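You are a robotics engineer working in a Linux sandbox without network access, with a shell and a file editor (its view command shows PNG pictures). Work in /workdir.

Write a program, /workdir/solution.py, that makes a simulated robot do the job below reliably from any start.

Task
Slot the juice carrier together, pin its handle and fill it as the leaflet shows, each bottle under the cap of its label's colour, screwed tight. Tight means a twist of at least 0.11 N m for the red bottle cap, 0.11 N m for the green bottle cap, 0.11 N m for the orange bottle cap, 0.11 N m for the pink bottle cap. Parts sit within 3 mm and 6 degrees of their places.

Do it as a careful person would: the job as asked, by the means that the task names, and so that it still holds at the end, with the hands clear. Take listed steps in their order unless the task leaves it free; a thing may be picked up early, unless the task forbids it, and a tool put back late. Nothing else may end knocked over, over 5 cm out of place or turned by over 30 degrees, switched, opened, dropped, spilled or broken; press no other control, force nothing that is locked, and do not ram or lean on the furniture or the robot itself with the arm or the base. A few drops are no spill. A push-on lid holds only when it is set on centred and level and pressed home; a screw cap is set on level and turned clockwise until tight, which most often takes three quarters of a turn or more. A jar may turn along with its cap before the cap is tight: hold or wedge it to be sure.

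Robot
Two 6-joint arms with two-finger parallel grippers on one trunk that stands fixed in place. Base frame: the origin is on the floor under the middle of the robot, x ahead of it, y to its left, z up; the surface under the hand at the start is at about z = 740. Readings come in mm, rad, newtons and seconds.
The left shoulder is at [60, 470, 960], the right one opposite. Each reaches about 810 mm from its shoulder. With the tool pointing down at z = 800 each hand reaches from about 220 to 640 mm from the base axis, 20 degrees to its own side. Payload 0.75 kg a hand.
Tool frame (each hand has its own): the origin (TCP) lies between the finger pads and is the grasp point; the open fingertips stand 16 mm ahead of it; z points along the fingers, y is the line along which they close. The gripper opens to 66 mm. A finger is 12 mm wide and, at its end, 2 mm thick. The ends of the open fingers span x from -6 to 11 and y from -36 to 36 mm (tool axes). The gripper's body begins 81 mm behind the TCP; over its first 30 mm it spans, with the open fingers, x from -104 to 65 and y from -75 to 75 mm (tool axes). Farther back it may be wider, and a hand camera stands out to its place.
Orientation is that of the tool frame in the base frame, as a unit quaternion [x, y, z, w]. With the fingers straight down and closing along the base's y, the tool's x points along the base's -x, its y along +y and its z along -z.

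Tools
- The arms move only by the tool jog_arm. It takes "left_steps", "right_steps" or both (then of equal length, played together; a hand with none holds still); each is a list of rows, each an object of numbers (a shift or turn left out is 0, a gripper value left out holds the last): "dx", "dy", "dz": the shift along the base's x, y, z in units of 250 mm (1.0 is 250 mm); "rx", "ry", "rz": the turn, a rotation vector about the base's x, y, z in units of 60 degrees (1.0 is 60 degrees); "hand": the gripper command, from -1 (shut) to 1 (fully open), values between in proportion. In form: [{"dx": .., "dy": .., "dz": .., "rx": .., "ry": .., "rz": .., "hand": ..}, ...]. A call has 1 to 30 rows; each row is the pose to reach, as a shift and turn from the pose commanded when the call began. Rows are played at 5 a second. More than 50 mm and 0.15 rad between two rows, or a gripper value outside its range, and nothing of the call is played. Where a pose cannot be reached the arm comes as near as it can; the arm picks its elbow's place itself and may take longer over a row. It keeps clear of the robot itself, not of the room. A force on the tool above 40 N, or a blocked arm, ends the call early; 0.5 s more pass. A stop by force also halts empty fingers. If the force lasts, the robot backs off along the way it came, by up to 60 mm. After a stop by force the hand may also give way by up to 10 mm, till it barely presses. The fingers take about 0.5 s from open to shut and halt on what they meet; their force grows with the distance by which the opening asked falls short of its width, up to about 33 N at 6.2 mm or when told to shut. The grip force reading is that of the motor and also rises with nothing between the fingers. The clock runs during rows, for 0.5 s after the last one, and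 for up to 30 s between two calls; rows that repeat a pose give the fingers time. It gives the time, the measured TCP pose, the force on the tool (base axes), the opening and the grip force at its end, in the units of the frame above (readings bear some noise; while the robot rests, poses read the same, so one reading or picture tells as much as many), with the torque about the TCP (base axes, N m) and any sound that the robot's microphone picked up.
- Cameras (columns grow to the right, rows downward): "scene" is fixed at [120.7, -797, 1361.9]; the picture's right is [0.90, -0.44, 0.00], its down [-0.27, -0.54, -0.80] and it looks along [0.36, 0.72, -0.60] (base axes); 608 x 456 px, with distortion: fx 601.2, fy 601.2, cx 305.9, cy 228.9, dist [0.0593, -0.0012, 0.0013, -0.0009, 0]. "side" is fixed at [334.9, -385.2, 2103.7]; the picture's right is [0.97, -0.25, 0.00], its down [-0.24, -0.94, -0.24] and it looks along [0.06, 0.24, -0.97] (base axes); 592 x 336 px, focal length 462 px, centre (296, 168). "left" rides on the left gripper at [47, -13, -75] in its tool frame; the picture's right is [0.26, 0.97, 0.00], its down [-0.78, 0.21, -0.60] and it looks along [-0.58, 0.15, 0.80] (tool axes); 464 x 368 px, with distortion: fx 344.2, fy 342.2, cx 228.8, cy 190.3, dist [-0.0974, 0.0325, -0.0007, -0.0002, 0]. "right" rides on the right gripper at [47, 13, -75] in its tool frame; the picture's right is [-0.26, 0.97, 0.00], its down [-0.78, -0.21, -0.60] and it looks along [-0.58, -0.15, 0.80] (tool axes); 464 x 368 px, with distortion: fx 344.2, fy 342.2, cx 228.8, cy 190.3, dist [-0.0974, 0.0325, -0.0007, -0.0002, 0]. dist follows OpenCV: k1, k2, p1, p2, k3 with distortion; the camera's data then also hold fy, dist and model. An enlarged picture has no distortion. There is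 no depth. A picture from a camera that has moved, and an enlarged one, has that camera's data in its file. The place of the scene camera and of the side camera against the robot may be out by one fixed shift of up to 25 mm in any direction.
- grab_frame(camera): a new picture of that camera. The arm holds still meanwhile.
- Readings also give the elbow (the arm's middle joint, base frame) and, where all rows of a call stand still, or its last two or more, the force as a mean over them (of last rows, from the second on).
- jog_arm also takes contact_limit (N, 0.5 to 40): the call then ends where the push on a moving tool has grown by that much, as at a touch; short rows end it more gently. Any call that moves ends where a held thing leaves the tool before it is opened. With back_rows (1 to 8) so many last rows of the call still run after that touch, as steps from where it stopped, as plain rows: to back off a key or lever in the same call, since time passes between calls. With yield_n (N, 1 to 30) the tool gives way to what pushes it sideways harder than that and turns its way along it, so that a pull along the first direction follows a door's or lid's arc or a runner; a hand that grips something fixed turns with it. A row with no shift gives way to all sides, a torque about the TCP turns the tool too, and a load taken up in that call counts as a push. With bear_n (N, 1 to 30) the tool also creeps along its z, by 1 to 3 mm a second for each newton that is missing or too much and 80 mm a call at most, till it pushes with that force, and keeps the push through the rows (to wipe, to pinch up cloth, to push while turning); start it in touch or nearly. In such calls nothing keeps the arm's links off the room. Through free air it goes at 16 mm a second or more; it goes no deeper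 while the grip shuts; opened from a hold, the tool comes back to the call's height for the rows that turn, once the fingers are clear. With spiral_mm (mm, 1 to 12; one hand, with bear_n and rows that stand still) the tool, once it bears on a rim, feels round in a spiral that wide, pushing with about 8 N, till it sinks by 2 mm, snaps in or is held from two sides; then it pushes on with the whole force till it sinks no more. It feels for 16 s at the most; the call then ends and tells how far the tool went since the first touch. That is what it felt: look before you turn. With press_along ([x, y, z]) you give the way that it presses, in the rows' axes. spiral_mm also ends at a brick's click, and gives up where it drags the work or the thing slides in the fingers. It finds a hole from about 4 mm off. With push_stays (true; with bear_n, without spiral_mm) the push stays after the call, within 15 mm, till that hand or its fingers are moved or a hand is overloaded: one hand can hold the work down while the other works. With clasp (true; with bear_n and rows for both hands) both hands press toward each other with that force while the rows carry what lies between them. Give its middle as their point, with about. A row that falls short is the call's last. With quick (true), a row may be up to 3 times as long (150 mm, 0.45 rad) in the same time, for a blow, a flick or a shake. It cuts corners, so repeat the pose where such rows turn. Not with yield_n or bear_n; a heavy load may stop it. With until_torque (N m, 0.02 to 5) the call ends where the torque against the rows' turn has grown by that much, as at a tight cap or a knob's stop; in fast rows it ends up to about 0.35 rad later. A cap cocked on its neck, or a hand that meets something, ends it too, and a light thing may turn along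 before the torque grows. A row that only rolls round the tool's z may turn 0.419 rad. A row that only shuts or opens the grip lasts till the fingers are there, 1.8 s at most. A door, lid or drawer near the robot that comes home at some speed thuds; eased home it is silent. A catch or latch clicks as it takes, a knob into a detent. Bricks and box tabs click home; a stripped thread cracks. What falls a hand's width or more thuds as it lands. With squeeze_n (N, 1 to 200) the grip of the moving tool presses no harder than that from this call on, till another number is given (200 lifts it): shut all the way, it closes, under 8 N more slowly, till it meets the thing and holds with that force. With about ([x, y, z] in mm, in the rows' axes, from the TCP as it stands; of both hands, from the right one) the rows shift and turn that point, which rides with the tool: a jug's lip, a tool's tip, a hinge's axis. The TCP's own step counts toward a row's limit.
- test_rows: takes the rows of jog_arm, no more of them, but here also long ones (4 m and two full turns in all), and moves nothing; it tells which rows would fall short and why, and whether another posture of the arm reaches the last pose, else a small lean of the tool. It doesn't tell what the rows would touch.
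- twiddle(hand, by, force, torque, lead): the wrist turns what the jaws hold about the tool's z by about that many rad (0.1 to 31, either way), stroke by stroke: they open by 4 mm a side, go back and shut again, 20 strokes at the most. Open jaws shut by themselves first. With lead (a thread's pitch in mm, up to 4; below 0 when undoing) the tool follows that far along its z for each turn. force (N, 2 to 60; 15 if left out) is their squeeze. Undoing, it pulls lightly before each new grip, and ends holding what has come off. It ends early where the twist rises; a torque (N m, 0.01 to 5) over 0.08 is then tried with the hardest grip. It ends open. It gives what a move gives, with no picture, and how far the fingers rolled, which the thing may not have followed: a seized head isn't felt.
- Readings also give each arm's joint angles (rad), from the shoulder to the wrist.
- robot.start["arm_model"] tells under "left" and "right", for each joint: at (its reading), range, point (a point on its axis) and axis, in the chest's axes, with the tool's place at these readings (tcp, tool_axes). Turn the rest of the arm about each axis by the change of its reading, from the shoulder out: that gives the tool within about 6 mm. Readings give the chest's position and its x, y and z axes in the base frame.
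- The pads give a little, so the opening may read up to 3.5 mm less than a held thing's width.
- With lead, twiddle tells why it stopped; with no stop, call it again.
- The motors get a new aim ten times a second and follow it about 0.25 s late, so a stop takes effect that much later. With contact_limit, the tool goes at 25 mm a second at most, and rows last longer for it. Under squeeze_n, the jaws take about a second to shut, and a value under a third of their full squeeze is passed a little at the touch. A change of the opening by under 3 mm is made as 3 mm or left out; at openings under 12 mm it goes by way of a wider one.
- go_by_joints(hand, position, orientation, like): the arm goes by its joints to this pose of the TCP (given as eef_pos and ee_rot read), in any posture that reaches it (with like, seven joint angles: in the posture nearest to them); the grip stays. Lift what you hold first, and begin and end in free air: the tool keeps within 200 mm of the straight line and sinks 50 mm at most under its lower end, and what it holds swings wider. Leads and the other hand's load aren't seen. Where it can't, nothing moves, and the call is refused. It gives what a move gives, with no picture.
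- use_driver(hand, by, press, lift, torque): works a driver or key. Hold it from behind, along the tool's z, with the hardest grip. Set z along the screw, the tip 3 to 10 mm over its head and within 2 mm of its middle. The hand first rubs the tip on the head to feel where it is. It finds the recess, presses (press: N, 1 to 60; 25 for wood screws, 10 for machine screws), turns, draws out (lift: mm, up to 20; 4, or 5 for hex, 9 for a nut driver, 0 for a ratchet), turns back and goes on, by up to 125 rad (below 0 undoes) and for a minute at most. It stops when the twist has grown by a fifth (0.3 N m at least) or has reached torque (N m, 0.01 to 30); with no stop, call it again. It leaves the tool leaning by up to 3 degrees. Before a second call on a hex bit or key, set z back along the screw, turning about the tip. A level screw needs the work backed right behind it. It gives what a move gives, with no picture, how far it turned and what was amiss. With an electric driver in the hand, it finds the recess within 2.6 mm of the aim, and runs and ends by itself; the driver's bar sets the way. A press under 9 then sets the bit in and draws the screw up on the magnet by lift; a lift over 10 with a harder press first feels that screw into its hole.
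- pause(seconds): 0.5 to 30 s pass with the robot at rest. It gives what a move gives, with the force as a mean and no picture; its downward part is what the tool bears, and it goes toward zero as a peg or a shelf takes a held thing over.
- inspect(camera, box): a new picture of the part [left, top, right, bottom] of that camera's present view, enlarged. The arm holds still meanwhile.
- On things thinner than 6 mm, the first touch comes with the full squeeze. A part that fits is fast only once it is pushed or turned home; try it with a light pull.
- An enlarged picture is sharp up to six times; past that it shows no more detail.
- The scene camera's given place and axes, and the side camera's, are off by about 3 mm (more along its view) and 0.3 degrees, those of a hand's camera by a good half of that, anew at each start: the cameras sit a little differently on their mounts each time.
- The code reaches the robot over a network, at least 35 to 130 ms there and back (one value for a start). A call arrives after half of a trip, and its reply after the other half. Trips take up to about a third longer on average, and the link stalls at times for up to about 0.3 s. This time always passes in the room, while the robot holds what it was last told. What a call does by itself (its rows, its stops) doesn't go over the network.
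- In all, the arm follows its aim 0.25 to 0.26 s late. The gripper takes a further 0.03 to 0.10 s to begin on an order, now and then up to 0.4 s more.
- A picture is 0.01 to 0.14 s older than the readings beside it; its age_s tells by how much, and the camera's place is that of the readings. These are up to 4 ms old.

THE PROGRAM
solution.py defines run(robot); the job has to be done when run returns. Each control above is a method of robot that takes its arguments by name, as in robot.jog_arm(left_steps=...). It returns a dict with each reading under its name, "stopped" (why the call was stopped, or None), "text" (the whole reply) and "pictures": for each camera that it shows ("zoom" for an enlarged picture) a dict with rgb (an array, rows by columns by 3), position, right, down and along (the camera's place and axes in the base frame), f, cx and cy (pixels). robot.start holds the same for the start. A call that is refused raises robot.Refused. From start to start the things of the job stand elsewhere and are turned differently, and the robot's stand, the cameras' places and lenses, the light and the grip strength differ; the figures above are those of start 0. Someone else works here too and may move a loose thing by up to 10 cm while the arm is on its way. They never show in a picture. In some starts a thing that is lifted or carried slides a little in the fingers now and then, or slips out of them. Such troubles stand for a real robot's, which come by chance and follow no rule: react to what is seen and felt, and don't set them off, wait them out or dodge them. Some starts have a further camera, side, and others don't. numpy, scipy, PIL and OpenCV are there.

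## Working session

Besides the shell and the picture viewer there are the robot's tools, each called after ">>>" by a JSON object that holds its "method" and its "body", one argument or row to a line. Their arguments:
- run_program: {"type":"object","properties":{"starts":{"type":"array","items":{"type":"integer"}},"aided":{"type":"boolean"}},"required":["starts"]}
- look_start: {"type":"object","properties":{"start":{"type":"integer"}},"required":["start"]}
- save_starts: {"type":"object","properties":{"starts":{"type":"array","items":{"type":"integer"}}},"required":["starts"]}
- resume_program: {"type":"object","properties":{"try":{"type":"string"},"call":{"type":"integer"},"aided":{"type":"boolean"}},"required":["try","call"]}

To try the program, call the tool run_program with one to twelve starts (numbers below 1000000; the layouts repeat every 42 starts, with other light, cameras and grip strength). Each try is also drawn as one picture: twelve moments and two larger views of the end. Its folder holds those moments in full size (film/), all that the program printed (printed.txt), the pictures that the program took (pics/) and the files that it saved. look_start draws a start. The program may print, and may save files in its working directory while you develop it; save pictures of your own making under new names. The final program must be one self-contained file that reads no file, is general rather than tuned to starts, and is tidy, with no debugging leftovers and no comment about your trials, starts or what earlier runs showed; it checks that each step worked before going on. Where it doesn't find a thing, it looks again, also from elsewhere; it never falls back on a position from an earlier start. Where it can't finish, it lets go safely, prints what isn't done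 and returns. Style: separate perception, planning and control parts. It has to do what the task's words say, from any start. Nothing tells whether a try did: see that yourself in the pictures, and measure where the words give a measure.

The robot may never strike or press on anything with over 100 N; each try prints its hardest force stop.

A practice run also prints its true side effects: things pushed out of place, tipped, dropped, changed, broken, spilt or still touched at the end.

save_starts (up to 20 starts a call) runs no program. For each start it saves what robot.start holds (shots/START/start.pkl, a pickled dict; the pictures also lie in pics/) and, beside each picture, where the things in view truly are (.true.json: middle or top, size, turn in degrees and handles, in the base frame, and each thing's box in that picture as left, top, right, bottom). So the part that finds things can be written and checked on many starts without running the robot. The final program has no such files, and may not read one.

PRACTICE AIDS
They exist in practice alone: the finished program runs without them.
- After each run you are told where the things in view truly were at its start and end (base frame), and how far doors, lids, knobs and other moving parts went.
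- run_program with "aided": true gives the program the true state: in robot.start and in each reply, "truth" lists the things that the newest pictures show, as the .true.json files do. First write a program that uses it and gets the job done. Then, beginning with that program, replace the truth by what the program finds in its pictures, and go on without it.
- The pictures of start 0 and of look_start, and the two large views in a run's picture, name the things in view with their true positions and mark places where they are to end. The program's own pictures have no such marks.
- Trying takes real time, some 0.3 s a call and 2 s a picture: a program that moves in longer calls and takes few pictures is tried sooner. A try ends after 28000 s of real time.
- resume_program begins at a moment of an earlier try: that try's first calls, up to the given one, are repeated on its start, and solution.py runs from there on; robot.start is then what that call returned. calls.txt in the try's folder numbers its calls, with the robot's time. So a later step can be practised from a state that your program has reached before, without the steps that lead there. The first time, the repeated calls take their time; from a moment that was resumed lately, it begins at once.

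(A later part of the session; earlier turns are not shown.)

```bash
cd /workdir; cat src/g_skills.py
```

```text
from f_control import *
# ======================================================================== skills

IN_HAND_DOUBT = {'cross': spread([2, .4, 2], [1.2, 2.5, .7]), 'side': spread([2, .4, 2], [1.2, 2.5, .7]),
                 'handle': spread([2, .4, 2], [1, 2, .7]), 'pin': spread([1.5, .4, 1.2], [1, 1.5, 1]),
                 'bottle': spread([1.5, .4, 2], [1.2, 3, 0]), 'cap': spread([1.5, .4, 1.5], [2, 3, 0])}
SEAT_DOUBT = {'pin': spread([2, .3, .3], [8, 1, .7]), 'bottle': spread([2, 2, .7], 0),
              'cap': spread([2.5, 2.5, 1.5], [2, 2, 0])}
RUN_DOWN = 600 * DEG    # the turn that takes a cap down its thread with some to spare
TIGHT = .11             # N m that a cap has to take
WRING = .28             # N m at which a stroke is ended
SQUASH = .7             # how far a pressed cap and the fingertips give


def levelled(thing, T):
    """The pose of a thing that stands upright on what it stood on before."""
    return flat(*T[:2, 3], yaw_of(T), thing.T[2, 3])


class Worker:
    """Both arms and the cameras at work on a scene."""

    def __init__(self, robot):
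        self.link, self.calibration = Link(robot), Calibration()
        self.arms = {side: Arm(self.link, side, self.calibration) for side in SIDES}
        self.eyes = Eyes(self.link, self.arms, self.calibration)
        self.scene = None
        self.busy = None            # the arm that is over the table

    @property
    def chains(self):
        return self.calibration.chains

    def busy_with(self, thing):
        """The arm that holds a thing, if any."""
        return next((arm for arm in self.arms.values() if arm.held is thing), None)

    def obstacles(self, arm):
        if self.scene:
            return self.scene.solids([arm.held])
        leaflet = SHAPES['leaflet'].hulls[0].corners * [1, 3, 1]
        return [block((150, 900), (-700, 700), (TABLE, TABLE + 145), 50), Hull.round(apply(flat(575, 0), leaflet), 50)]

    # -------------------------------------------------------------------- travel

    def go(self, arm, q):
        """Takes an arm to joint angles by a clear way, once the other one is at rest."""
        if self.busy not in (None, arm):
            self.retire()
        parts = gripper(arm.width) + ([h.moved(arm.in_hand) for h in arm.held.shape.hulls] if arm.held else [])
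        corners = np.isfinite(q).all() and plan_route(arm.chain, arm.q, q, parts, self.obstacles(arm), arm.rest)
        if corners is None or corners is False:
            raise Trouble('there is no clear way for the hand')
        self.busy = arm
        stopped = corners and arm.travel(corners, 28 if arm.held else 42)
        if stopped:
            raise Trouble(f'the {arm.side} arm was stopped on its way: {stopped}')
        self.resume(arm)

    def hover(self, arm, T, opening):
        """Takes the open hand to a pose."""
        if self.busy not in (None, arm):
            self.retire()
        near = self.busy and clearance(gripper(max(opening, arm.width)), arm.T, self.obstacles(arm)) < 4
        if not near:
            arm.grip(opening)
        self.go(arm, arm.chain.solve(T))
        if near:
            arm.grip(opening)

    def retire(self):
        """Folds the arm that is over the table back to its rest."""
        if self.busy:
            self.go(self.busy, self.busy.rest)
            self.busy = None

    def draw_back(self, arm, distance=APPROACH):
        """Pulls the empty hand back along its fingers, as far as the arm's reach allows."""
        start = arm.chain.tool(arm.target)
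        for back, up in ((distance, 0), (distance * .7, 0), (distance * .3, distance * .5), (0, distance * .6)):
            T = shift(Z * up) @ start @ shift(0, 0, -back)
            if np.isfinite(arm.chain.solve(T)).all():
                arm.glide(between(start, T, .3), 4, free=False)
                arm.glide(T, 12, free=False)
                break
        self.resume(arm)

    def resume(self, arm):
        """Gets an arm that has been stopped back in step with the robot's aim, once it is in free air."""
        if not arm.in_step and not arm.held and clearance(gripper(arm.width), arm.T, self.obstacles(arm)) > 8:
            arm.jump(arm.q)
            note('resumed', DEV['t'], arm.miss(arm.chain.tool(arm.target)))  #dbg

    # -------------------------------------------------------------------- looking closely

    def views_of(self, arm, points, but=()):
        return [self.eyes.snap(arm.side)] + self.eyes.close_ups(points, self.scene.solids(but))

    def sight(self, arm, thing):
        """Looks at a thing from where the hand is; gives its pose as this arm sees it, or None."""
        others = self.scene.solids([thing])
        views = self.views_of(arm, thing.points(), [thing])
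        fit = locate(views, thing, others)
        colour = colour_at(views, thing, fit.T, others) if thing.loose else 1
        dump(self, f'sight {thing}', views, [fit], [thing.T], colour=colour)  #dbg
        return fit.T if fit.match > MATCH[thing.kind] and colour > .3 else None

    def sight_load(self, arm, host, goal):
        """Looks at the held thing and the host that it is to go into; gives the host's pose as this arm sees it."""
        thing = arm.held
        T = arm.T @ arm.in_hand
        views = self.views_of(arm, np.vstack([thing.points(T), thing.points(goal)]), [thing, host])
        others = self.scene.solids([thing, host])

        def fitted(T, at):
            fits = [Fit(thing.shape, T, IN_HAND_DOUBT[thing.kind])]
            if host:
                turns = [1, 1, 0] if host.kind in ROUND else [.3, .3, 1.2]
                fits.append(Fit(host.shape, at, spread([2.5, 2.5, 1.2], turns)))
            align(views, fits, others, 4)
            return fits

        fits = fitted(T, host and host.T)
        if fits[0].match < .88 or host and fits[1].match < MATCH[host.kind] + .15:
            pads = apply(inv(arm.in_hand), [PAD, 0, TIP - 6])
            slid = seek(views, thing.shape, T, [steps(8, 2), 0, steps(10, 2), 0, steps(.3, .04), 0],
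                        others + (host.hulls() if host else []), pads)
            again = fitted(slid, host and locate(views, host, others + [h.moved(slid) for h in thing.shape.hulls]).T)
            note('again', *[f.match for f in fits + again], untwist(inv(T) @ again[0].T))  #dbg
            fits = [b if b.match > a.match + .06 else a for a, b in zip(fits, again)]
        dump(self, f'load {thing}', views, fits, [T] + ([host.T] if host else []))  #dbg
        if fits[0].match < .4:
            raise Trouble(f'the {thing} is not where it was in the hand')
        arm.in_hand = inv(arm.T) @ fits[0].T
        if host and fits[1].match < MATCH[host.kind] - .05:
            raise Missing(host)
        return fits[-1].T

    def seating(self, arm, thing):
        """Looks how a thing sits in the carrier.

        Gives the carrier's pose as this arm sees it, and the thing's pose against the carrier.
        """
        carrier = self.scene.carrier
        views = self.views_of(arm, thing.points(), [thing])
        others = self.scene.solids([thing, carrier])
        base = locate(views, carrier, others + thing.hulls())
        ways = {'pin': [steps(12, 1.5), 0, 0, steps(.3, .1), 0, 0], 'bottle': [steps(4, 2), steps(4, 2), 0, 0, 0, 0],
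                'cap': [steps(8, 2), steps(8, 2), steps(4, 2), 0, 0, 0]}
        axes = ways.get(thing.kind, [0, 0, steps(14, 2) + 8, 0, steps(.09, .03), 0])
        T = seek(views, thing.shape, base.T @ inv(carrier.T) @ thing.T, axes,
                 others + [h.moved(base.T) for h in carrier.shape.hulls])
        fit = Fit(thing.shape, T, SEAT_DOUBT.get(thing.kind, spread(2, 2)))
        align(views, [fit, base], others, 2.5)
        dump(self, f'seat {thing}', views, [fit, base], [thing.T, carrier.T])  #dbg
        if base.match < MATCH['floor'] - .05:
            raise Missing(carrier)
        self.scene.move_carrier(levelled(carrier, base.T))
        if fit.match < MATCH[thing.kind] - .1:
            raise Missing(thing)
        thing.T = carrier.T @ inv(base.T) @ fit.T
        return base.T, inv(base.T) @ fit.T

    # -------------------------------------------------------------------- taking and putting

    def close_in(self, arm, T):
        """Brings the open fingers down their own axis to a pose."""
        for back in (28, 16, 8, 3, 0):
            there = T @ shift(0, 0, -back)
            arm.glide(there, 6 if back > 10 else 3)
            if back == 16:
                arm.settle(there, 1.0, 2, T[:3, 2])
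            if (there[:3, 3] - arm.T[:3, 3]) @ T[:3, 2] > 5:
                arm.glide(T @ shift(0, 0, -APPROACH), free=False)
                raise Trouble('the fingers met something on their way in')
        arm.settle(T, .9, 2)
        note('close_in miss', arm.miss(T) @ T[:3, :3])  #dbg

    def take(self, thing, plan):
        """Picks a thing up; False if it is no longer where it was."""
        arm = self.arms[plan.side]

        def tool(lean):
            return thing.T @ plan.likeness @ leaning(thing.kind, lean) @ plan.grip

        self.hover(arm, tool(plan.lean) @ shift(0, 0, -APPROACH), plan.opening)
        seen = self.sight(arm, thing)
        if seen is None:
            return False
        stand, thing.T = levelled(thing, seen), seen
        self.close_in(arm, tool(plan.lean))
        if plan.lean and thing.kind in BOARDS:
            arm.glide(tool(plan.lean / 4), 5, opening=10)
        arm.grip(0)
        note('width', arm.width)  #dbg
        off = untwist(plan.grip @ inv(arm.T) @ thing.T @ plan.likeness)
        thing.T = stand @ plan.likeness
        if not arm.holds(thing.kind):
            raise Missing(thing)
        arm.held, arm.in_hand = thing, inv(plan.grip) @ twist(off * [1, 0, 1, 0, 1, 0])
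        start = arm.chain.tool(arm.target)
        arm.glide(shift(Z * 12) @ start, 3, free=False)
        arm.glide(shift(Z * 25) @ start, 7)
        return True

    def advance(self, arm, way, mouth, stop, circle=0.0):
        """Moves the held thing along its way till it is there or held up; gives the distance that is left.

        It may go in circles through the mouth, so as to find it.
        """
        outward = unit(way(1)[:3, 3] - way(0)[:3, 3])

        def left():
            return arm.miss(way(0)) @ outward

        distance = left()
        while distance > stop and left() - distance < 4:
            if circle and distance < mouth + 2.5:
                side = unit(np.cross(outward, Z if abs(outward[2]) < .7 else X))
                turns = [circle * min(1, k / 3, (22 - k) / 3) * rot(outward * k * .9) @ side for k in range(1, 23)]
                tools = [shift(off) @ way(d) for off, d in zip(turns, np.linspace(mouth, mouth - 5, len(turns)))]
                arm.follow(arm.chain.solve(np.array(tools)), False, exact=True)
                distance, circle = mouth - 5, 0
            else:
                distance = max(distance - (3 if distance > mouth - 6 else 5), stop)
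                arm.glide(way(distance), 2, free=distance > mouth + 1.5)
            if distance > mouth - 6 or distance <= stop or left() - distance > 2: note('   adv', distance, left(), arm.miss(way(left())))  #dbg
        return left()

    def press(self, arm, force):
        """Pushes down with a force that grows and eases off again."""
        for share in (.5, 1, 0):
            arm.follow([arm.target] * 2, False, -Z * force * share)

    def put(self, plan, berth, host):
        """Brings the held thing into its berth, which rides with a host or else is on the table."""
        arm = self.arms[plan.side]
        thing = arm.held
        place = inv(host.T) @ plan.goal if host else None
        goal = plan.goal

        def way(distance):
            return goal @ berth.offset(distance) @ plan.turn @ inv(arm.in_hand)

        def look():
            nonlocal goal
            seen = self.sight_load(arm, host, goal)
            if host:
                goal = seen @ place
                self.scene.move(host, levelled(host, seen))

        def enter(attempt):
            if host or attempt:
                arm.glide(way(berth.mouth + 6), 5)
                look()
            arm.glide(way(berth.mouth + 4), 4)
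            arm.settle(way(berth.mouth + 4), .7, 3, unit(way(1)[:3, 3] - way(0)[:3, 3]))
            pinning = host and thing.kind == 'pin'
            circle = min(attempt + pinning, 2) * 1.3 if host else 0
            left = self.advance(arm, way, berth.mouth, plan.short, circle)
            if pinning:
                look()
                left = -(inv(goal) @ arm.T @ arm.in_hand)[0, 3] - 1.5
                note('pin off', (inv(goal) @ arm.T @ arm.in_hand)[:3, 3])  #dbg
            if left > plan.short + 4.5:
                arm.glide(way(berth.mouth + 8), 4, free=False)
            return left <= plan.short + 4.5

        self.go(arm, arm.chain.solve(way(berth.distances[-1])))
        try:
            look()
            if not any(enter(attempt) for attempt in range(5)):
                raise Trouble(f'the {thing} does not go in')
        except Trouble:
            if arm.held:
                arm.glide(way(berth.distances[-1]), 4, free=False)
            raise
        if not plan.short and thing.kind != 'pin':
            self.press(arm, 4)
        thing.T = goal @ plan.turn if host else levelled(thing, arm.T @ arm.in_hand)

    def put_back(self, arm):
        """Returns the held thing to where it was taken from."""
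        home = arm.held.T @ inv(arm.in_hand)
        self.go(arm, arm.chain.solve(shift(Z * 25) @ home))
        arm.settle(shift(Z * 20) @ home)
        self.advance(arm, lambda height: shift(Z * height) @ home, 14, 0)
        self.let_go(arm)

    def let_go(self, arm):
        arm.grip(THICKNESS[arm.held.kind] + 6)
        arm.held = None
        self.draw_back(arm)

    def get_clear(self, keep=False):
        """Brings the working hand out of whatever it was at; what it holds, it keeps or puts back."""
        arm = self.busy
        if arm and arm.held and not keep:
            self.put_back(arm)
        elif arm and not arm.held:
            if arm.width > arm.opening + 1.5:
                arm.grip(arm.width + 7)
            if clearance(gripper(arm.width), arm.T, self.obstacles(arm)) < 15:
                self.draw_back(arm)
        self.retire()

    # -------------------------------------------------------------------- pushing, squeezing, turning

    def tap(self, arm, path):
        """Presses a board down with the shut fingertips."""
        self.hover(arm, path[0], 0)
        arm.glide(path[1], 6)
        self.advance(arm, lambda distance: shift(0, 0, distance) @ path[2], 3, -12)
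        self.press(arm, 8)
        arm.glide(path[0], 6, free=False)

    def squeeze(self, arm, pin, place, choice, above):
        """Pushes a pin home between the fingers, the far one on the back of the fork.

        The fingertips keep above the pin's axis, so as to let its end out; gives how far above they had best be.
        """
        def tool(span, height):
            return carrier @ squeezing(place, choice, FORK_Y - span / 2, height)

        carrier = self.scene.carrier.T
        self.hover(arm, tool(59, APPROACH), 66)
        carrier, at = self.seating(arm, pin)
        span = FORK_Y - at[1, 3] + PIN_HEAD / 2
        note('span', span)  #dbg
        through = PIN_HEAD + PIN_SHAFT
        if span > through + 3:
            self.close_in(arm, tool(span, -2))
            arm.glide(tool(through, -2), 2, free=False, opening=through - 5, squeeze_n=30)
            arm.grip(through - 5, 30)
            note('squeezed', arm.width)  #dbg
            arm.grip(arm.width + 9)
        else:
            arm.grip(through + 9)
            self.close_in(arm, tool(through - 4, above))
        for _ in range(2):
            arm.glide(tool(through - 4, above), 3)
            arm.settle(tool(through - 4, above), .8, 2)
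            arm.grip(PIN_SPAN - 7, 30)
            excess = arm.width - PIN_SPAN
            note('squeezed', arm.width, above, arm.miss(tool(through - 4, above)))  #dbg
            arm.grip(through + 7)
            above += 1.2 * np.sign(excess) * (abs(excess) > 1.6)
            if excess < 1.6:
                break
        self.draw_back(arm)
        pin.T = self.scene.carrier.T @ place @ rolled(place, PIN_ROLL)
        return above

    def roll(self, arm, pin, place, path):
        """Takes a pin that is home by its head and rolls it square; the path is given against the carrier."""
        self.hover(arm, self.scene.carrier.T @ path[0], 24)
        carrier, at = self.seating(arm, pin)
        grip = inv(place @ rolled(place, PIN_ROLL)) @ path[2]
        roll = untwist(inv(place) @ at)[3] * np.sign(place[0, 3])
        note('roll', roll / DEG)  #dbg
        self.close_in(arm, carrier @ place @ rolled(place, np.clip(roll, 8 * DEG, 28 * DEG)) @ grip)
        arm.grip(0)
        note('width', arm.width)  #dbg
        arm.glide(carrier @ place @ rolled(place, DEG) @ grip, 8, free=False)
        arm.grip(20)
        self.draw_back(arm)
        pin.T = self.scene.carrier.T @ place

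    def swing(self, arm, axis, grip, start, end, step=7 * DEG, **options):
        """Carries a grip round an upright axis from one yaw to another."""
        yaws = np.linspace(start, end, int(abs(end - start) / step) + 2)
        tools = np.array([flat(*axis[:2], yaw, axis[2]) @ grip for yaw in np.r_[yaws, end]])
        return arm.follow(arm.chain.solve(tools), **options)

    def grip_cap(self, arm):
        arm.grip(0)
        if not arm.holds('cap'):
            raise Trouble('the fingers missed the cap')

    def run_down(self, arm, plan, axis, turn):
        """Turns a cap by its rim, stroke by stroke, pressing the bottle on its floor."""
        start, end, lowest = plan.start, plan.start - plan.sweep, axis[2] - 3.5
        self.close_in(arm, flat(*axis[:2], (start + end) / 2, axis[2]) @ plan.rim)
        for stroke in range(round(turn / plan.sweep)):
            self.swing(arm, axis, plan.rim, end if stroke else (start + end) / 2, start)
            self.grip_cap(arm)
            self.swing(arm, axis, plan.rim, start, end, free=False, push=-Z * 9)
            arm.follow([arm.target] * 2, False)
            arm.grip(RIM_OPENING)
            axis = np.r_[axis[:2], max(axis[2] - THREAD * plan.sweep, lowest)]
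            spy_cap(self, arm, f'rim {stroke}')  #dbg
        self.swing(arm, axis, plan.rim, end, (start + end) / 2)
        self.draw_back(arm)

    def nudge(self, arm, plan, axis, goal):
        """Lifts a bottle a little by its cap, which is at an axis, and sets it down with its foot at a goal."""
        tool = flat(*axis[:2], plan.start - plan.sweep / 2, axis[2]) @ plan.rim
        self.close_in(arm, tool)
        self.grip_cap(arm)
        foot = axis - Z * CAP_DOWN
        arm.in_hand = shift(apply(inv(arm.T), foot) * [1, 0, 1])
        arm.held = Thing('cap', shift(foot))
        there = pose(tool[:3, :3], np.r_[goal[:2], foot[2]]) @ inv(arm.in_hand)
        try:
            arm.glide(shift(Z * 10) @ tool, 3, free=False)
            arm.glide(shift(Z * 10) @ there, 3)
            arm.glide(shift(Z * 2) @ there, 2)
            arm.settle(shift(Z * 2) @ there, .7, 3)
            note('nudge miss', arm.miss(shift(Z * 2) @ there), 'by', goal[:2] - axis[:2])  #dbg
        except Missing:
            raise Trouble('the bottle slipped out of the fingers') from None
        finally:
            arm.held = None
            arm.grip(RIM_OPENING)
        self.draw_back(arm)
        spy_cap(self, arm, 'nudged')  #dbg

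    def wring(self, arm, plan, axis, push):
        """One stroke with the fingertips pressed on a cap's top, which pins the bottle to its floor.

        Gives the height of the cap and the twist (N m) that the wrist met.
        """
        sweep = min(plan.sweep, 36 * DEG)
        start = plan.start - (plan.sweep - sweep) / 2

        def tool(yaw, up=0):
            return flat(*axis[:2], yaw, axis[2] + up) @ plan.top

        arm.glide(tool(start + 5 * DEG, 7), 12)
        arm.glide(tool(start, 4), 4)
        arm.settle(tool(start, 4), .8, 2, Z)
        idle = arm.twist
        arm.glide(tool(start), 2, free=False)
        if arm.follow([arm.target] * 7, False, np.outer([.2, .4, .6, .8, .9, 1, 1], push)):
            arm.glide(tool(start, 7), 3)
            return None
        height = axis[2] + arm.miss(tool(start))[2]
        stopped = self.swing(arm, axis, plan.top, start, start - sweep, 3 * DEG, free=False, push=push, exact=True,
                             until_torque=WRING)
        met = WRING if stopped and 'torque' in stopped else idle - arm.twist
        note('   wring', height, idle, met, stopped and stopped[:50], arm.miss(tool(start - sweep)), np.array(self.link.readings[arm.side + '_ft_force']))  #dbg
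        arm.glide(tool(yaw_of(arm.T @ inv(plan.top)), 7), 2.5, free=False)
        return height, met

    def tighten(self, arm, plan, bottle, cap, towards):
        """Wrings a cap till it sinks no more and resists."""
        arm.grip(TOP_OPENING)
        force, level, heights, twists = 18.0, None, [], []
        for _ in range(16):
            seen = self.sight(arm, cap)
            if seen is None:
                raise Trouble(f'the {cap} is not to be seen on its bottle')
            cap.T[:2, 3] = bottle.T[:2, 3] = seen[:2, 3]
            level = level or seen[2, 3]
            result = self.wring(arm, plan, np.r_[seen[:2, 3], level], (.2 * towards - Z) * force)
            spy_cap(self, arm, f'top {force} {level:.1f}')  #dbg
            if result is None:
                force -= 2
                continue
            heights.append(result[0])
            twists.append(result[1])
            level += np.clip(result[0] + SQUASH - level, -1.5, 1.5)
            if len(heights) > 3 and np.mean(heights[-4:-2]) - np.mean(heights[-2:]) < .3 \
                    and np.sort(twists[-4:])[-2] > TIGHT + .05:
                return self.draw_back(arm, 30)
        raise Trouble(f'the {cap} does not get tight')

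    def drag(self, plan):
        """Slides the carrier over the table; False if it is not where it should be."""
        arm, carrier = self.arms[plan.side], self.scene.carrier
        self.hover(arm, carrier.T @ plan.grip @ shift(0, 0, -APPROACH), plan.opening)
        seen = self.sight(arm, carrier)
        if seen is None:
            return False
        self.close_in(arm, seen @ plan.grip)
        arm.grip(0)
        note('width', arm.width)  #dbg
        hold = inv(levelled(carrier, seen)) @ arm.T
        stopped = arm.follow(arm.chain.solve(np.concatenate([plan.sites[1:], plan.sites[-1:]]) @ hold), False)
        note('drag', stopped, untwist(inv(plan.sites[-1] @ hold) @ arm.T))  #dbg
        self.scene.move_carrier(levelled(carrier, arm.T @ inv(hold)))
        arm.grip(plan.opening)
        self.draw_back(arm)
        seen = self.sight(arm, carrier)
        if seen is not None:
            self.scene.move_carrier(levelled(carrier, seen))
        return seen is not None
```

```bash
cd /workdir; cat src/h_job.py; cat src/z_dev.py
```

```text
from g_skills import *
# ======================================================================== the job

SURVEY = {'left': [(470, 330, .1, .25, 430), (590, 120, .45, .35, 450), (420, 20, .75, .2, 430), (270, 150, .9, 0, 400)],
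          'right': [(400, 430, 0, .2, 430), (610, 320, .2, .35, 450), (560, 100, .5, .3, 450), (390, 60, .8, .15, 430),
                    (270, 220, .8, 0, 400)]}
STOCK = [(kind, colour) for kind in ROUND for colour in CELLS] + [('pin', None)] * 2
ATTEMPTS = 5


class Job(Worker):
    """The steps of the leaflet, each one checked."""

    def __init__(self, robot):
        super().__init__(robot)
        self.tours = 0

    def steps(self):
        """What is to be done, in order: (description, method, arguments)."""
        steps = [('finding the things', self.survey), ('bringing the floor within reach', self.prepare)]
        for k, (kind, place) in enumerate(BOARD_PLACES):
            steps.append((f'slotting in board {k + 1} ({kind})', self.fit_board, kind, place))
        for k, place in enumerate(PIN_PLACES):
            steps.append((f'bringing the hole for pin {k + 1} within reach', self.prepare))
            steps.append((f'pushing pin {k + 1} home', self.fit_pin, place))
        steps.append(('bringing the cells within reach', self.prepare))
        steps += [(f'standing the {colour} bottle in its cell', self.fit_bottle, colour) for colour in CELLS]
        for colour in CELLS:
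            steps += [(f'screwing the {colour} cap on', self.fit_cap, colour),
                      (f'tightening the {colour} cap', self.tighten_cap, colour),
                      (f'centring the {colour} bottle', self.centre_bottle, colour, 1.5)]
        steps += [(f'checking the {colour} bottle', self.centre_bottle, colour, 2.0) for colour in CELLS]
        return steps + [('taking the hands away', self.retire)]

    def carry_out(self, step, *arguments):
        """Does a step, setting things right and beginning anew as long as it goes wrong."""
        trouble = None
        for attempt in range(ATTEMPTS):
            try:
                if trouble:
                    self.recover(trouble, attempt)
                return step(*arguments)
            except Trouble as error:
                note('TROUBLE', attempt, repr(error), DEV['n'], traceback.extract_tb(error.__traceback__)[-2][2:3], traceback.extract_tb(error.__traceback__)[-1][2:3])  #dbg
                trouble = error
        raise trouble

    def recover(self, trouble, attempt):
        held = self.busy and self.busy.held
        self.get_clear(keep=held and held.kind in BOARDS and attempt % 3)
        if self.scene:
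            self.relocate(self.scene.carrier)
            if isinstance(trouble, Missing) and trouble.thing is not self.scene.carrier:
                self.reclaim(trouble.thing)
            if isinstance(trouble, OutOfReach):
                self.get_clear()
                self.prepare(leave=True)

    def give_up(self):
        """Sets down what is in the hand and takes the hands away, as far as that can be done."""
        for _ in range(3):
            try:
                return self.get_clear()
            except Trouble as trouble:
                print(f'Could not get clear: {trouble}.')

    # -------------------------------------------------------------------- getting to know the scene

    def sight_floor(self, view):
        """Adds what a view shows of the bare floor to the calibration; tells whether it showed."""
        shape, T = SHAPES['floor'], flat(*self.calibration.places[-1])
        for rough in (False, True)[self.calibration.count(view.camera) < 3:]:
            if rough:
                T = find_floor([view], around(T, 110), yaw_of(T) + steps(.25, .08))
                if T is None:
                    return False
                T = seek([view], shape, T, [steps(24, 4), steps(24, 4), 0, 0, 0, steps(.16, .04)])
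            T = seek([view], shape, T, [steps(7.5, 1.5), steps(7.5, 1.5), steps(4, 4), 0, 0, steps(.03, .015)])
            fit = Fit(shape, T, spread(10, 3))
            view.doubt = spread(0, 0)
            align([view], [fit], reach=4)
            if fit.match > .5:
                self.calibration.add(view, fit)
                misses = self.calibration.solve()
                note('calib', view.camera, rough, fit.match, misses[-1], self.calibration.places[-1])  #dbg
                return True
        dump(self, 'nofloor', [view], [fit], [T])  #dbg
        return False

    def tour(self, arm, postures):
        """Pictures from the hand's camera at each of the postures, the nearest one first."""
        postures = [q for q in postures if np.isfinite(q).all()]
        while postures:
            self.go(arm, postures.pop(np.argmin([np.abs(q - arm.q).max() for q in postures])))
            yield self.eyes.snap(arm.side)

    def survey_postures(self, arm):
        """Postures that between them show all of the table, from other sides each time."""
        s, swerve = SIDES[arm.side], (0, .4, -.4, .2, -.2)[self.tours // 2 % 5]
        self.tours += 1
        return [arm.chain.solve(arm.chain.looking_at(np.array([x, -s * y, TABLE + 10]), (azimuth + swerve) * s,
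                                                     tilt + abs(swerve) / 4, distance))
                for x, y, azimuth, tilt, distance in SURVEY[arm.side]]

    def survey(self):
        """Calibrates arms and cameras on the carrier's floor and finds all things."""
        self.calibration.forget()
        eyes = [view.given[:3, 3] for view in self.eyes.wide.values()]
        for arm in self.arms.values():
            arm.rest = plan_rest(arm.chain, eyes)
            arm.jump(arm.rest)
        views = self.eyes.overview()
        for arm in self.arms.values():
            views += self.tour(arm, self.survey_postures(arm))
        floor = find_floor(views)
        if floor is None:
            raise Trouble('the floor of the carrier is not to be seen')
        self.calibration.places = [np.r_[floor[:2, 3], yaw_of(floor)]]
        closer = []
        for arm in reversed(self.arms.values()):
            for view in self.tour(arm, plan_calibration(arm.chain, np.r_[floor[:2, 3], TABLE + DECK], 8)):
                self.sight_floor(view)
                closer.append(view)
            if self.calibration.count(arm.side) < 4:
                raise Trouble(f'the {arm.side} hand could not be calibrated')
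        self.retire()
        floor = flat(*self.calibration.places[-1])
        for view in self.eyes.close_ups(apply(floor, SHAPES['floor'].corners), margin=35):
            self.sight_floor(view)
        views = [self.eyes.place(view) for view in views if self.calibration.count(view.camera)]
        closer = [self.eyes.place(view) for view in closer]
        try:
            self.scene = self.take_stock(views, closer)
        except Trouble:
            for arm in self.arms.values():
                views += self.tour(arm, self.survey_postures(arm))
            self.scene = self.take_stock(views, closer)
        self.eyes.wide = {camera: view for camera, view in self.eyes.wide.items() if self.calibration.count(camera)}

    def take_stock(self, views, closer):
        things = [Thing('floor', flat(*self.calibration.places[-1]))]
        rack = find_rack(views + closer, solids(things))
        if not rack:
            raise Trouble('the rack of boards is not to be seen')
        things += rack
        things += filter(None, [find_leaflet(views, solids(things))])
        views = views + closer
        for kind, colour in STOCK:
            thing, sure = find_loose(views, kind, colour, solids(things))
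            note('found', thing, sure, thing and thing.T[:2, 3])  #dbg
            if sure < .3:
                raise Trouble(f'a {kind} is not to be seen')
            things.append(thing)
        label = label_side(views, things[0].T, solids(things))
        note('label', label)  #dbg
        if label < 0:
            things[0].T = things[0].T @ spin(Z * np.pi)
        front, left = find_table(views, things)
        things += find_strangers(views, things) + [Thing('stand', flat(0, 0))]
        dump(self, 'stock', views[:2], [Fit(t.shape, t.T, spread(0, 0)) for t in things], [])  #dbg
        return Scene(things, front, left)

    def searches(self, point):
        """More and more pictures of the table round a point, and at last of all of it, each with its area."""
        self.retire()
        point, others = np.r_[point[:2], TABLE + 10], self.obstacles(self.arms['right'])
        area, points = around(shift(point), 130), point + np.vstack([ring(r, 0) for r in (50, 110)])
        yield self.eyes.overview() + self.eyes.close_ups(points, margin=30), area
        sights = []
        for arm in sorted(self.arms.values(), key=lambda arm: np.linalg.norm(arm.chain.shoulder - point)) * 2:
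            T = plan_view(arm.chain, point, points, 110, others, sights)
            if T is not None:
                self.go(arm, arm.chain.solve(T))
                sights.append(unit(point - (T @ arm.chain.mount)[:3, 3]))
                yield [self.eyes.snap(arm.side)], area
        for arm in self.arms.values():
            yield list(self.tour(arm, self.survey_postures(arm))), WORK_AREA

    def relocate(self, thing):
        """Looks for a thing that is not where it was."""
        others, views = self.scene.solids([thing] + self.scene.cargo * (thing is self.scene.carrier)), []
        for more, area in self.searches(thing.T[:3, 3]):
            views += more
            if thing.loose:
                found, sure = find_loose(views, thing.kind, thing.colour, others, area)
                T = found.T if sure > .42 else None
            else:
                fit = locate(views, thing, others, (4.5, 16, 120) if thing is self.scene.carrier else (4.5, 16))
                T, sure = levelled(thing, fit.T) if fit.match > MATCH[thing.kind] else None, fit.match
            dump(self, f'relocate {thing}', more[:3], [] if T is None else [Fit(thing.shape, T, spread(0, 0))], [thing.T], sure=sure)  #dbg
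            if T is not None:
                self.scene.move(thing, T)
                return
        raise Trouble(f'the {thing} is nowhere to be seen')

    def reclaim(self, thing):
        """Looks on the table for a thing that has gone missing; failing that it may be where it was bound for."""
        self.scene.unload(thing)
        thing.T = thing.home
        try:
            self.relocate(thing)
        except Trouble:
            if thing.bound_for is None:
                raise
            thing.T = self.scene.carrier.T @ thing.bound_for
            self.scene.load(thing)

    def refresh(self):
        """Makes sure by the fixed cameras that the loose things still stand where they stood."""
        views = self.eyes.overview()
        for thing in self.scene.loose([arm.held for arm in self.arms.values()]):
            others = self.scene.solids([thing])
            clear = [view for view in views if view.sees(thing.points(), others).mean() > .85]
            if clear and colour_at(clear, thing, thing.T, others) < .15:
                note('moved?', thing, [v.camera for v in clear])  #dbg
                self.relocate(thing)

    # -------------------------------------------------------------------- moving things

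    def park(self, thing, takers=tuple(SIDES), keep_out=None, sweeps=(), grip=None, depth=0):
        """Sets a loose thing aside, where one of the takers can fetch it."""
        def berth():
            found = plan_parking(self.scene, self.chains, thing, takers, keep_out, sweeps, grip)
            if not found:
                raise OutOfReach(f'there is no room to set the {thing} down')
            return found

        keep_out = keep_out or Thing('carrier', self.scene.carrier.T).hulls()
        self.let_go(self.transfer(thing, berth, None, keep_out, depth + 1))

    def make_way(self, sweeps, but, keep_out=None, depth=0):
        """Sets aside one loose thing that is in the hand's way; tells whether there was any."""
        blockers = in_the_way(sweeps, self.scene.loose(but))
        if blockers:
            keep_out = keep_out or Thing('carrier', self.scene.carrier.T).hulls()
            self.park(blockers[0], keep_out=keep_out, sweeps=sweeps, depth=depth)
        return bool(blockers)

    def transfer(self, thing, berth_of, host, keep_out=None, depth=0):
        """Brings a thing to its berth, clearing the way or changing hands if need be; gives the arm that holds it."""
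        arm = self.busy_with(thing)
        if arm:
            berth = berth_of()
            plan = plan_transfer(self.scene, {arm.side: arm.chain}, thing, berth, inv(arm.in_hand))
            if plan:
                self.put(plan, berth, host)
                return arm
            self.put_back(arm)
        for _ in range(7):
            berth = berth_of()
            plan = plan_transfer(self.scene, self.chains, thing, berth)
            note('plan', thing, plan and (plan.side, plan.cost, lean_of(plan.grip @ DOWN) / DEG, plan.opening, plan.short, in_the_way(plan.sweeps, self.scene.loose([thing]))))  #dbg
            if plan is None:
                takers = takers_of(self.scene, self.chains, thing, berth)
                if not (takers and thing.loose) or depth:
                    raise OutOfReach(f'the place for the {thing} is out of reach')
                self.park(thing, takers, grip=berth.grips and berth.grips[0][0])
            elif depth > 1 or not self.make_way(plan.sweeps, [thing], keep_out, depth):
                thing.home, thing.bound_for = thing.T, host and inv(self.scene.carrier.T) @ plan.goal @ plan.turn
                if self.take(thing, plan):
                    self.put(plan, berth, host)
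                    return self.arms[plan.side]
                self.relocate(thing)
        raise Trouble(f'no way was found to move the {thing}')

    def reach(self, paths, widths, costs, but):
        """Chooses among ways to work at the carrier and clears the chosen one; gives the arm and the choice."""
        for _ in range(5):
            plan = plan_reach(self.scene, self.chains, paths, widths, costs, but)
            note('reach', plan and plan[:3])  #dbg
            if plan is None:
                break
            if not self.make_way(plan.sweeps, but):
                return self.arms[plan.side], plan.choice
        raise OutOfReach(f'the {but[0]} cannot be reached')

    def clear_site(self, site, keep_out=()):
        """Sets aside, as far as there is room, the things that the carrier would shut in at a site."""
        for thing in trapped(self.scene, self.chains, site):
            note('trapped', thing)  #dbg
            try:
                self.park(thing, keep_out=Thing('carrier', site).hulls() + list(keep_out))
            except OutOfReach:
                continue

    def move_carrier(self, site, jobs, margin):
        """Slides the carrier to a site, near enough for some jobs; tells whether there was a way."""
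        scene, cleared = self.scene, False
        for _ in range(10):
            here = scene.carrier.T
            within = all(np.isfinite(job_cost(scene, self.chains, here[None], job)) for job in jobs)
            if alike(site, here, 8, 5) and within:
                self.clear_site(here)
                return True
            plan = None if alike(site, here, 2, 1) else plan_drag(scene, self.chains, site, margin)
            note('drag plan', plan and (plan.side, plan.cost, len(plan.sites), plan.blockers))  #dbg
            if plan is None:
                break
            swept = [hull.moved(T) for T in plan.sites[::3] for hull in footprint(12)]
            if plan.blockers:
                self.park(plan.blockers[0], keep_out=swept + Thing('carrier', site).hulls(), sweeps=plan.sweeps)
            elif not cleared:
                self.clear_site(site, swept)
                cleared = True
            elif not self.drag(plan):
                self.relocate(scene.carrier)
        return False

    # -------------------------------------------------------------------- the steps of the leaflet

    def prepare(self, leave=False):
        """Brings the carrier to where the coming steps are within reach, if that is worth it or must be."""
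        self.refresh()
        now, *later = jobs_ahead(self.scene, self.chains)
        margin = 45 if self.scene.all('handle') else 25
        for site in rank_sites(self.scene, self.chains, now, later, margin, leave):
            note('site', site[:2, 3], yaw_of(site) / DEG, 'from', self.scene.carrier.T[:2, 3], yaw_of(self.scene.carrier.T) / DEG)  #dbg
            try:
                if self.move_carrier(site, now, margin):
                    return
            except OutOfReach:
                continue
        raise Trouble('the carrier cannot be brought within reach')

    def bring(self, part, host, place):
        """Takes a part to its place against a host, unless it is in the carrier already."""
        if part not in self.scene.cargo:
            if not self.busy_with(part):
                self.refresh()
            arm = self.transfer(part, lambda: berth_for(part.kind, host.T, place), host)
            self.scene.load(part)
            self.let_go(arm)

    def misfit(self, part, place):
        """Looks at a part in the carrier; gives its twist from its place."""
        if not self.busy:
            self.watch(part)
        at = self.seating(self.busy, part)[1]
        off = min((untwist(inv(place @ turn) @ at) for turn in likenesses(part.kind)), key=lambda x: abs(x[5]))
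        note('MISFIT', part, off)  #dbg
        return off

    def watch(self, thing):
        """Brings a hand's camera to where it sees a thing."""
        points = thing.points()
        for arm in sorted(self.arms.values(), key=lambda arm: np.linalg.norm(arm.chain.shoulder - points[0])):
            T = plan_view(arm.chain, points.mean(0), points, 50, self.scene.solids([thing]))
            if T is not None:
                return self.go(arm, arm.chain.solve(T))
        raise Trouble(f'there is no view of the {thing}')

    def fit_board(self, kind, place):
        board = self.scene.first(kind)
        self.bring(board, self.scene.carrier, place)
        for _ in range(4):
            off = self.misfit(board, place)
            if np.linalg.norm(off[:3]) < 2.2 and np.linalg.norm(off[3:]) < 3.5 * DEG:
                return self.scene.build_in(board, place)
            paths, costs = tap_paths(board)
            arm, choice = self.reach(paths, (0, 0, 0), costs, [board])
            self.tap(arm, paths[choice])
        raise Trouble(f'the {kind} board does not sit in its place')

    def fit_pin(self, place):
        scene = self.scene
        berth = berth_for('pin', scene.carrier.T, place)

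        def cost(pin):
            plan = pin.loose and plan_transfer(scene, self.chains, pin, berth)
            return plan.cost if plan else np.inf if pin.loose else -1

        pin, above = min(scene.all('pin'), key=cost), 3.7
        self.bring(pin, scene.carrier, place)
        for _ in range(5):
            off = self.misfit(pin, place)
            if off[0] < -1.8:
                paths, widths, costs = squeeze_paths(place)
                arm, choice = self.reach(scene.carrier.T @ paths, widths, costs, [pin])
                above = self.squeeze(arm, pin, place, choice, above)
            elif abs(off[3]) > 4 * DEG:
                paths, widths, costs = square_paths(place)
                arm, choice = self.reach(scene.carrier.T @ paths, widths, costs, [pin])
                self.roll(arm, pin, place, paths[choice])
            else:
                return scene.build_in(pin, place)
        raise Trouble('the pin does not sit in its place')

    def fit_bottle(self, colour):
        bottle = self.scene.first('bottle', colour)
        self.bring(bottle, self.scene.carrier, CELLS[colour])
        off = self.misfit(bottle, CELLS[colour])
        if np.abs(off[:2]).max() > 6 or abs(off[2]) > 3:
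            raise Trouble(f'the {bottle} does not stand in its cell')
        bottle.T = self.scene.carrier.T @ CELLS[colour] @ shift(*off[:2], 0)

    def view_cap(self, colour):
        """Looks at a cap from where it can be turned.

        Gives the arm and the plan for that, and the poses of the cell and of the cap as this arm sees them.
        """
        bottle, cap = self.scene.first('bottle', colour), self.scene.first('cap', colour)
        plan = plan_strokes(self.scene, self.chains, bottle, cap)
        if plan is None:
            raise OutOfReach(f'the {cap} cannot be turned')
        arm = self.arms[plan.side]
        above = flat(*cap.T[:2, 3], plan.start - plan.sweep / 2, cap.T[2, 3]) @ plan.rim @ shift(0, 0, -APPROACH)
        self.hover(arm, above, RIM_OPENING + 3)
        carrier, at = self.seating(arm, cap)
        bottle.T[:2, 3] = cap.T[:2, 3]
        DEV['colour'] = colour  #dbg
        note('cap at', at[:3, 3] - CELLS[colour][:3, 3] - Z * CAP_DOWN, lean_of(at) / DEG, 'strokes', plan.side, plan.cost, lean_of(plan.rim @ DOWN) / DEG, plan.sweep / DEG)  #dbg
        spy_cap(self, arm, 'view')  #dbg
        return arm, plan, carrier @ CELLS[colour], carrier @ at

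    def fit_cap(self, colour):
        cap = self.scene.first('cap', colour)
        self.bring(cap, self.scene.first('bottle', colour), shift(0, 0, CAP_SET))
        arm, plan, cell, seen = self.view_cap(colour)
        self.run_down(arm, plan, seen[:3, 3], RUN_DOWN)
        arm, plan, cell, seen = self.view_cap(colour)
        if (inv(cell) @ seen)[2, 3] > CAP_DOWN + 2 or lean_of(seen) > 8 * DEG:
            raise Trouble(f'the {cap} does not screw down')

    def tighten_cap(self, colour):
        """Stands the bottle in the outer corner of its cell, which keeps it from tipping, and wrings its cap."""
        bottle, cap = self.scene.first('bottle', colour), self.scene.first('cap', colour)
        arm, plan, cell, seen = self.view_cap(colour)
        outward = self.scene.carrier.T[:3, :3] @ (np.sign(CELLS[colour][:3, 3]) * [1, 1, 0])
        corner = cell[:3, 3] + 3.5 * outward
        self.nudge(arm, plan, seen[:3, 3], corner)
        cap.T[:2, 3] = corner[:2]
        self.tighten(arm, plan, bottle, cap, unit(outward))

    def centre_bottle(self, colour, tolerance):
        for _ in range(4):
            arm, plan, cell, seen = self.view_cap(colour)
            if np.linalg.norm((seen - cell)[:2, 3]) < tolerance:
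                return
            self.nudge(arm, plan, seen[:3, 3], cell[:3, 3])
            self.scene.first('cap', colour).T[:2, 3] = cell[:2, 3]
        raise Trouble(f'the {colour} bottle does not stand in the middle of its cell')


def run(robot):
    job = Job(robot)
    steps = job.steps()
    for k, (description, *step) in enumerate(steps):
        try:
            job.carry_out(*step)
        except Trouble as trouble:
            print(f'Stopped at {description}: {trouble}.')
            job.give_up()
            print('Not done: ' + ', '.join(description for description, *_ in steps[k:]) + '.')
            return
    print('The carrier is built, pinned and filled, and its caps are tight.')
from h_job import *
import pickle,sys,types,time,io,base64,zlib,traceback
np.set_printoptions(precision=1,suppress=True,linewidth=250)
DEV={'n':0,'k':0,'t':0,'truth':{}}
def fmt(a):
    if isinstance(a,np.ndarray) and a.shape==(6,): return '[%.1f %.1f %.1f | %.1f %.1f %.1f]'%(*a[:3],*(a[3:]/DEG))
    if isinstance(a,(float,np.floating)): return '%.2f'%a
    if isinstance(a,tuple): return '('+' '.join(map(fmt,a))+')'
    return str(a)
def note(*a): log(*map(fmt,a))
def log(*a,**k):
    with open('log.txt','a') as f: print(*a,file=f)
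def dump(job,tag,views,fits,before,**kw):
    DEV['k']+=1;ims=[]
    note('#%d c%d'%(DEV['k'],DEV['n']),tag,'+'.join(v.camera for v in views),*[x for f,b in zip(fits,before) for x in ('m%.2f/%d'%(f.match,f.count),untwist(inv(b)@f.T),'sd',np.sqrt(np.diag(f.covariance))[:3])],*[x for k,v in kw.items() for x in (k,v)])
    for v in views:
        im=np.ascontiguousarray(v.rgb[:,:,::-1]);im=cv2.resize(im,None,fx=640/im.shape[1],fy=640/im.shape[1],interpolation=cv2.INTER_CUBIC);k=640/v.rgb.shape[1];im=(255*(im/255)**.75).astype(np.uint8)
        for i,f in enumerate(fits):
            m=v.marks(f.shape,f.T,[h.moved(g.T) for g in fits if g is not f for h in g.shape.hulls])
            for u in v.pixels(apply(f.T,m[:,:3])): cv2.circle(im,tuple(np.round((u+.5)*k-.5).astype(int).tolist()),1,[(0,255,0),(255,255,0),(255,0,255)][i%3],-1)
        ims.append(np.pad(im,((0,max(0,510-len(im))),(0,0),(0,0)))[:510])
    cv2.imwrite('d%03d.jpg'%DEV['k'],np.hstack(ims),[1,88])
FRUIT={'red':'pomegranate','green':'apple','orange':'orange juice','pink':'raspberry'}
def spy_cap(job,arm,tag):
    if not DEV['truth']: return
    if 'rim' in tag or 'nudged' in tag: return
    if 'view' not in tag: job.link.picture('scene')
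    tr=lambda name: ([v for k,v in DEV['truth'].items() if name in k]+[None])[0]
    c,b,f=tr(DEV['colour']+' bottle cap'),tr(FRUIT[DEV['colour']]),tr('floor');C=flat(*f['centre'][:2],f['yaw']*DEG)
    o=apply(inv(C),b['centre'])[:2];o=np.abs(o)-26
    note('  TRUE',tag,'| off',o,'byaw',b['yaw'],b['tilt'],*(('cap z',c['centre'][2],c['tilt'],'yaw',c['yaw'],'rel',wrap(c['yaw']-b['yaw'],360)) if c else ()))
class Spy:
    def __init__(s,r): s.r=r;s.start=r.start;s.Refused=r.Refused
    def __getattr__(s,name):
        def call(**kw):
            DEV['n']+=1;r=getattr(s.r,name)(**kw);DEV['t']=r.get('time_s',DEV['t'])
            if name not in('grab_frame','inspect'):
                extra=[l for l in r['text'].split('\n') if l and not l.startswith(('left_','right_','chest','time_s','left joints','right joints','stops so'))]
                if extra or r['stopped']: log('   !c%d'%DEV['n'],name,r['stopped'],extra)
            for t in r.get('truth') or []: DEV['truth'][t['name']]=t
            return r
        return call
class Pk(pickle.Pickler):
    def persistent_id(s,o):
        if isinstance(o,type) and globals().get(o.__name__) is o: return ('g',o.__name__)
        if isinstance(o,Spy): return ('r',)
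        for k,v in SHAPES.items():
            if o is v: return ('s',k)
    def reducer_override(s,o):
        if type(o).__name__ in('View',):
            d=dict(o.__dict__,_directions=None,_hsv=None,_colours={},image=None,blockers=[]);return object.__new__,(type(o),),d
        return NotImplemented
class Un(pickle.Unpickler):
    def persistent_load(s,p): return globals()[p[1]] if p[0]=='g' else SHAPES[p[1]] if p[0]=='s' else DEV['spy']
def save(job,k):
    r=job.link.readings;job.link.readings={a:b for a,b in r.items() if a not in('pictures','arm_model')}
    f=io.BytesIO();Pk(f).dump((job,k,DEV['n'],DEV['k']));open('ck%02d.bin'%k,'wb').write(zlib.compress(f.getvalue()));job.link.readings=r
def restore(b,spy=None):
    DEV['spy']=spy;r=Un(io.BytesIO(zlib.decompress(b))).load();job=r[0];job.__dict__.setdefault('tours',2)
    for a in job.arms.values(): a.__dict__.setdefault('opening',a.width)
    for t in job.scene.things if job.scene else []: t.__dict__.setdefault('home',t.T);t.__dict__.setdefault('bound_for',None)
    return r
def run(robot):
    spy=Spy(robot);first=0
    if CHECKPOINT: job,first,DEV['n'],DEV['k']=restore(base64.b64decode(CHECKPOINT),spy);job.scene.__dict__.setdefault('right',-420)
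    else: job=Job(spy)
    t0=time.time()
    if 'experiment' in globals(): return experiment(job)
    for k,(description,step,*arguments) in enumerate(job.steps()):
        if k<first: continue
        if k>=LAST: break
        if k>first: save(job,k)
        log('== step',k,description,'call',DEV['n'],'t',DEV['t'],'real %.0f'%(time.time()-t0),flush=True)
        try: job.carry_out(step,*arguments)
        except Exception: log(traceback.format_exc());print('FAILED',description,traceback.format_exc().split('\n')[-2]);save(job,99);break
    else: k+=1
    save(job,k if k==LAST or k==len(job.steps()) else 98);print('== end call',DEV['n'],'t',DEV['t'],'real %.0f'%(time.time()-t0))
```

```bash
cd /workdir; ls runs | tail -12; grep -n "== step\|TROUBLE" runs/029_start1/log.txt | tail -30; tail -50 runs/029_start1/log.txt | cut -c1-260
```

```text
023_start21
024_start21
025_start21
026_start21
027_start21
028_start21
029_start1
029_start14
029_start21
029_start24
029_start28
029_start31
1:== step 0 finding the things call 0 t 0 real 0
32:== step 1 bringing the floor within reach call 60 t 85.6 real 99
58:== step 2 slotting in board 1 (cross) call 134 t 222.3 real 220
74:== step 3 slotting in board 2 (cross) call 182 t 275.4 real 271
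87:== step 4 slotting in board 3 (cross) call 219 t 312.6 real 305
99:== step 5 slotting in board 4 (side) call 259 t 353.2 real 341
112:== step 6 slotting in board 5 (side) call 302 t 401.0 real 386
125:== step 7 slotting in board 6 (handle) call 346 t 451.3 real 431
141:== step 8 bringing the hole for pin 1 within reach call 399 t 510.8 real 487
273:== step 9 pushing pin 1 home call 787 t 970.1 real 907
313:== step 10 bringing the hole for pin 2 within reach call 883 t 1097.9 real 1038
315:== step 11 pushing pin 2 home call 885 t 1097.9 real 1046
352:== step 12 bringing the cells within reach call 984 t 1250.8 real 1170
369:== step 13 standing the orange bottle in its cell call 1034 t 1330.1 real 1245
397:== step 14 standing the pink bottle in its cell call 1104 t 1415.5 real 1326
412:== step 15 standing the red bottle in its cell call 1152 t 1484.0 real 1386
433:== step 16 standing the green bottle in its cell call 1198 t 1546.4 real 1438
438:TROUBLE 0 Trouble('there is no clear way for the hand') 1214 (put) (go)
448:TROUBLE 1 Trouble('there is no clear way for the hand') 1250 (put) (go)
458:TROUBLE 2 Trouble('there is no clear way for the hand') 1286 (put) (go)
470:TROUBLE 3 Trouble('there is no clear way for the hand') 1321 (put) (go)
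478:TROUBLE 4 Trouble('there is no clear way for the hand') 1349 (put) (go)
   adv 0 -1.07 [-1. -1. -0.]
#116 c1268 relocate floor scene+side+scene m0.00/0 [0.0 -0.1 0.0 | 0.0 0.0 -0.0] sd [0. 0. 0.] sure 0.94
plan green bottle (right 1.15 28.00 42 0.00 [])
#117 c1274 sight green bottle right+scene m0.86/206 [-0.1 -0.6 -0.9 | 0.0 -0.2 -0.0] sd [0.6 0.3 0.6] colour 0.85
close_in miss [0.2 0.3 1.3]
width 23.40
TROUBLE 2 Trouble('there is no clear way for the hand') 1286 (put) (go)
   adv 16.87 17.31 [1.5 1.6 0. ]
   adv 13.87 12.80 [-0.4  0.3  0. ]
   adv 10.87 12.47 [0.4 0.8 0. ]
   adv 7.87 10.51 [0.5 1.4 0. ]
   adv 2.87 5.35 [-0.6  0.5  0. ]
   adv 0 -0.05 [-1.8 -0.1  0. ]
#118 c1304 relocate floor scene+side+scene m0.00/0 [-0.1 0.0 0.0 | 0.0 0.0 0.0] sd [0. 0. 0.] sure 0.94
plan green bottle (right 1.15 28.00 42 0.00 [])
#119 c1310 sight green bottle right+scene m0.82/209 [-0.4 0.3 -0.6 | 0.0 -0.1 -0.0] sd [0.6 0.3 0.6] colour 0.92
close_in miss [-0.5 -0.6  0.2]
width 23.40
TROUBLE 3 Trouble('there is no clear way for the hand') 1321 (put) (go)
   adv 15.64 16.94 [-0.7 -1.1  0. ]
   adv 12.64 17.34 [-0.5 -1.   0. ]
#120 c1335 relocate floor scene+side+scene m0.00/0 [0.0 -0.0 0.0 | 0.0 0.0 -0.0] sd [0. 0. 0.] sure 0.94
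plan green bottle (right 1.15 28.00 42 0.00 [])
#121 c1341 sight green bottle right+scene m0.81/208 [-0.7 -1.7 -0.8 | 0.1 0.0 -0.0] sd [0.6 0.3 0.6] colour 0.92
close_in miss [ 0.4 -0.3  0.7]
width 23.40
TROUBLE 4 Trouble('there is no clear way for the hand') 1349 (put) (go)
Traceback (most recent call last):
  File "solution.py", line 2997, in run
    try: job.carry_out(step,*arguments)
         ~~~~~~~~~~~~~^^^^^^^^^^^^^^^^^
  File "solution.py", line 2513, in carry_out
    raise trouble
  File "solution.py", line 2509, in carry_out
    return step(*arguments)
  File "solution.py", line 2857, in fit_bottle
    self.bring(bottle, self.scene.carrier, CELLS[colour])
    ~~~~~~~~~~^^^^^^^^^^^^^^^^^^^^^^^^^^^^^^^^^^^^^^^^^^^
  File "solution.py", line 2797, in bring
    arm = self.transfer(part, lambda: berth_for(part.kind, host.T, place), host)
  File "solution.py", line 2728, in transfer
    self.put(plan, berth, host)
    ~~~~~~~~^^^^^^^^^^^^^^^^^^^
  File "solution.py", line 2248, in put
    self.go(arm, arm.chain.solve(way(berth.distances[-1])))
    ~~~~~~~^^^^^^^^^^^^^^^^^^^^^^^^^^^^^^^^^^^^^^^^^^^^^^^^
  File "solution.py", line 2032, in go
    raise Trouble('there is no clear way for the hand')
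<run_path>.Trouble: there is no clear way for the hand
```

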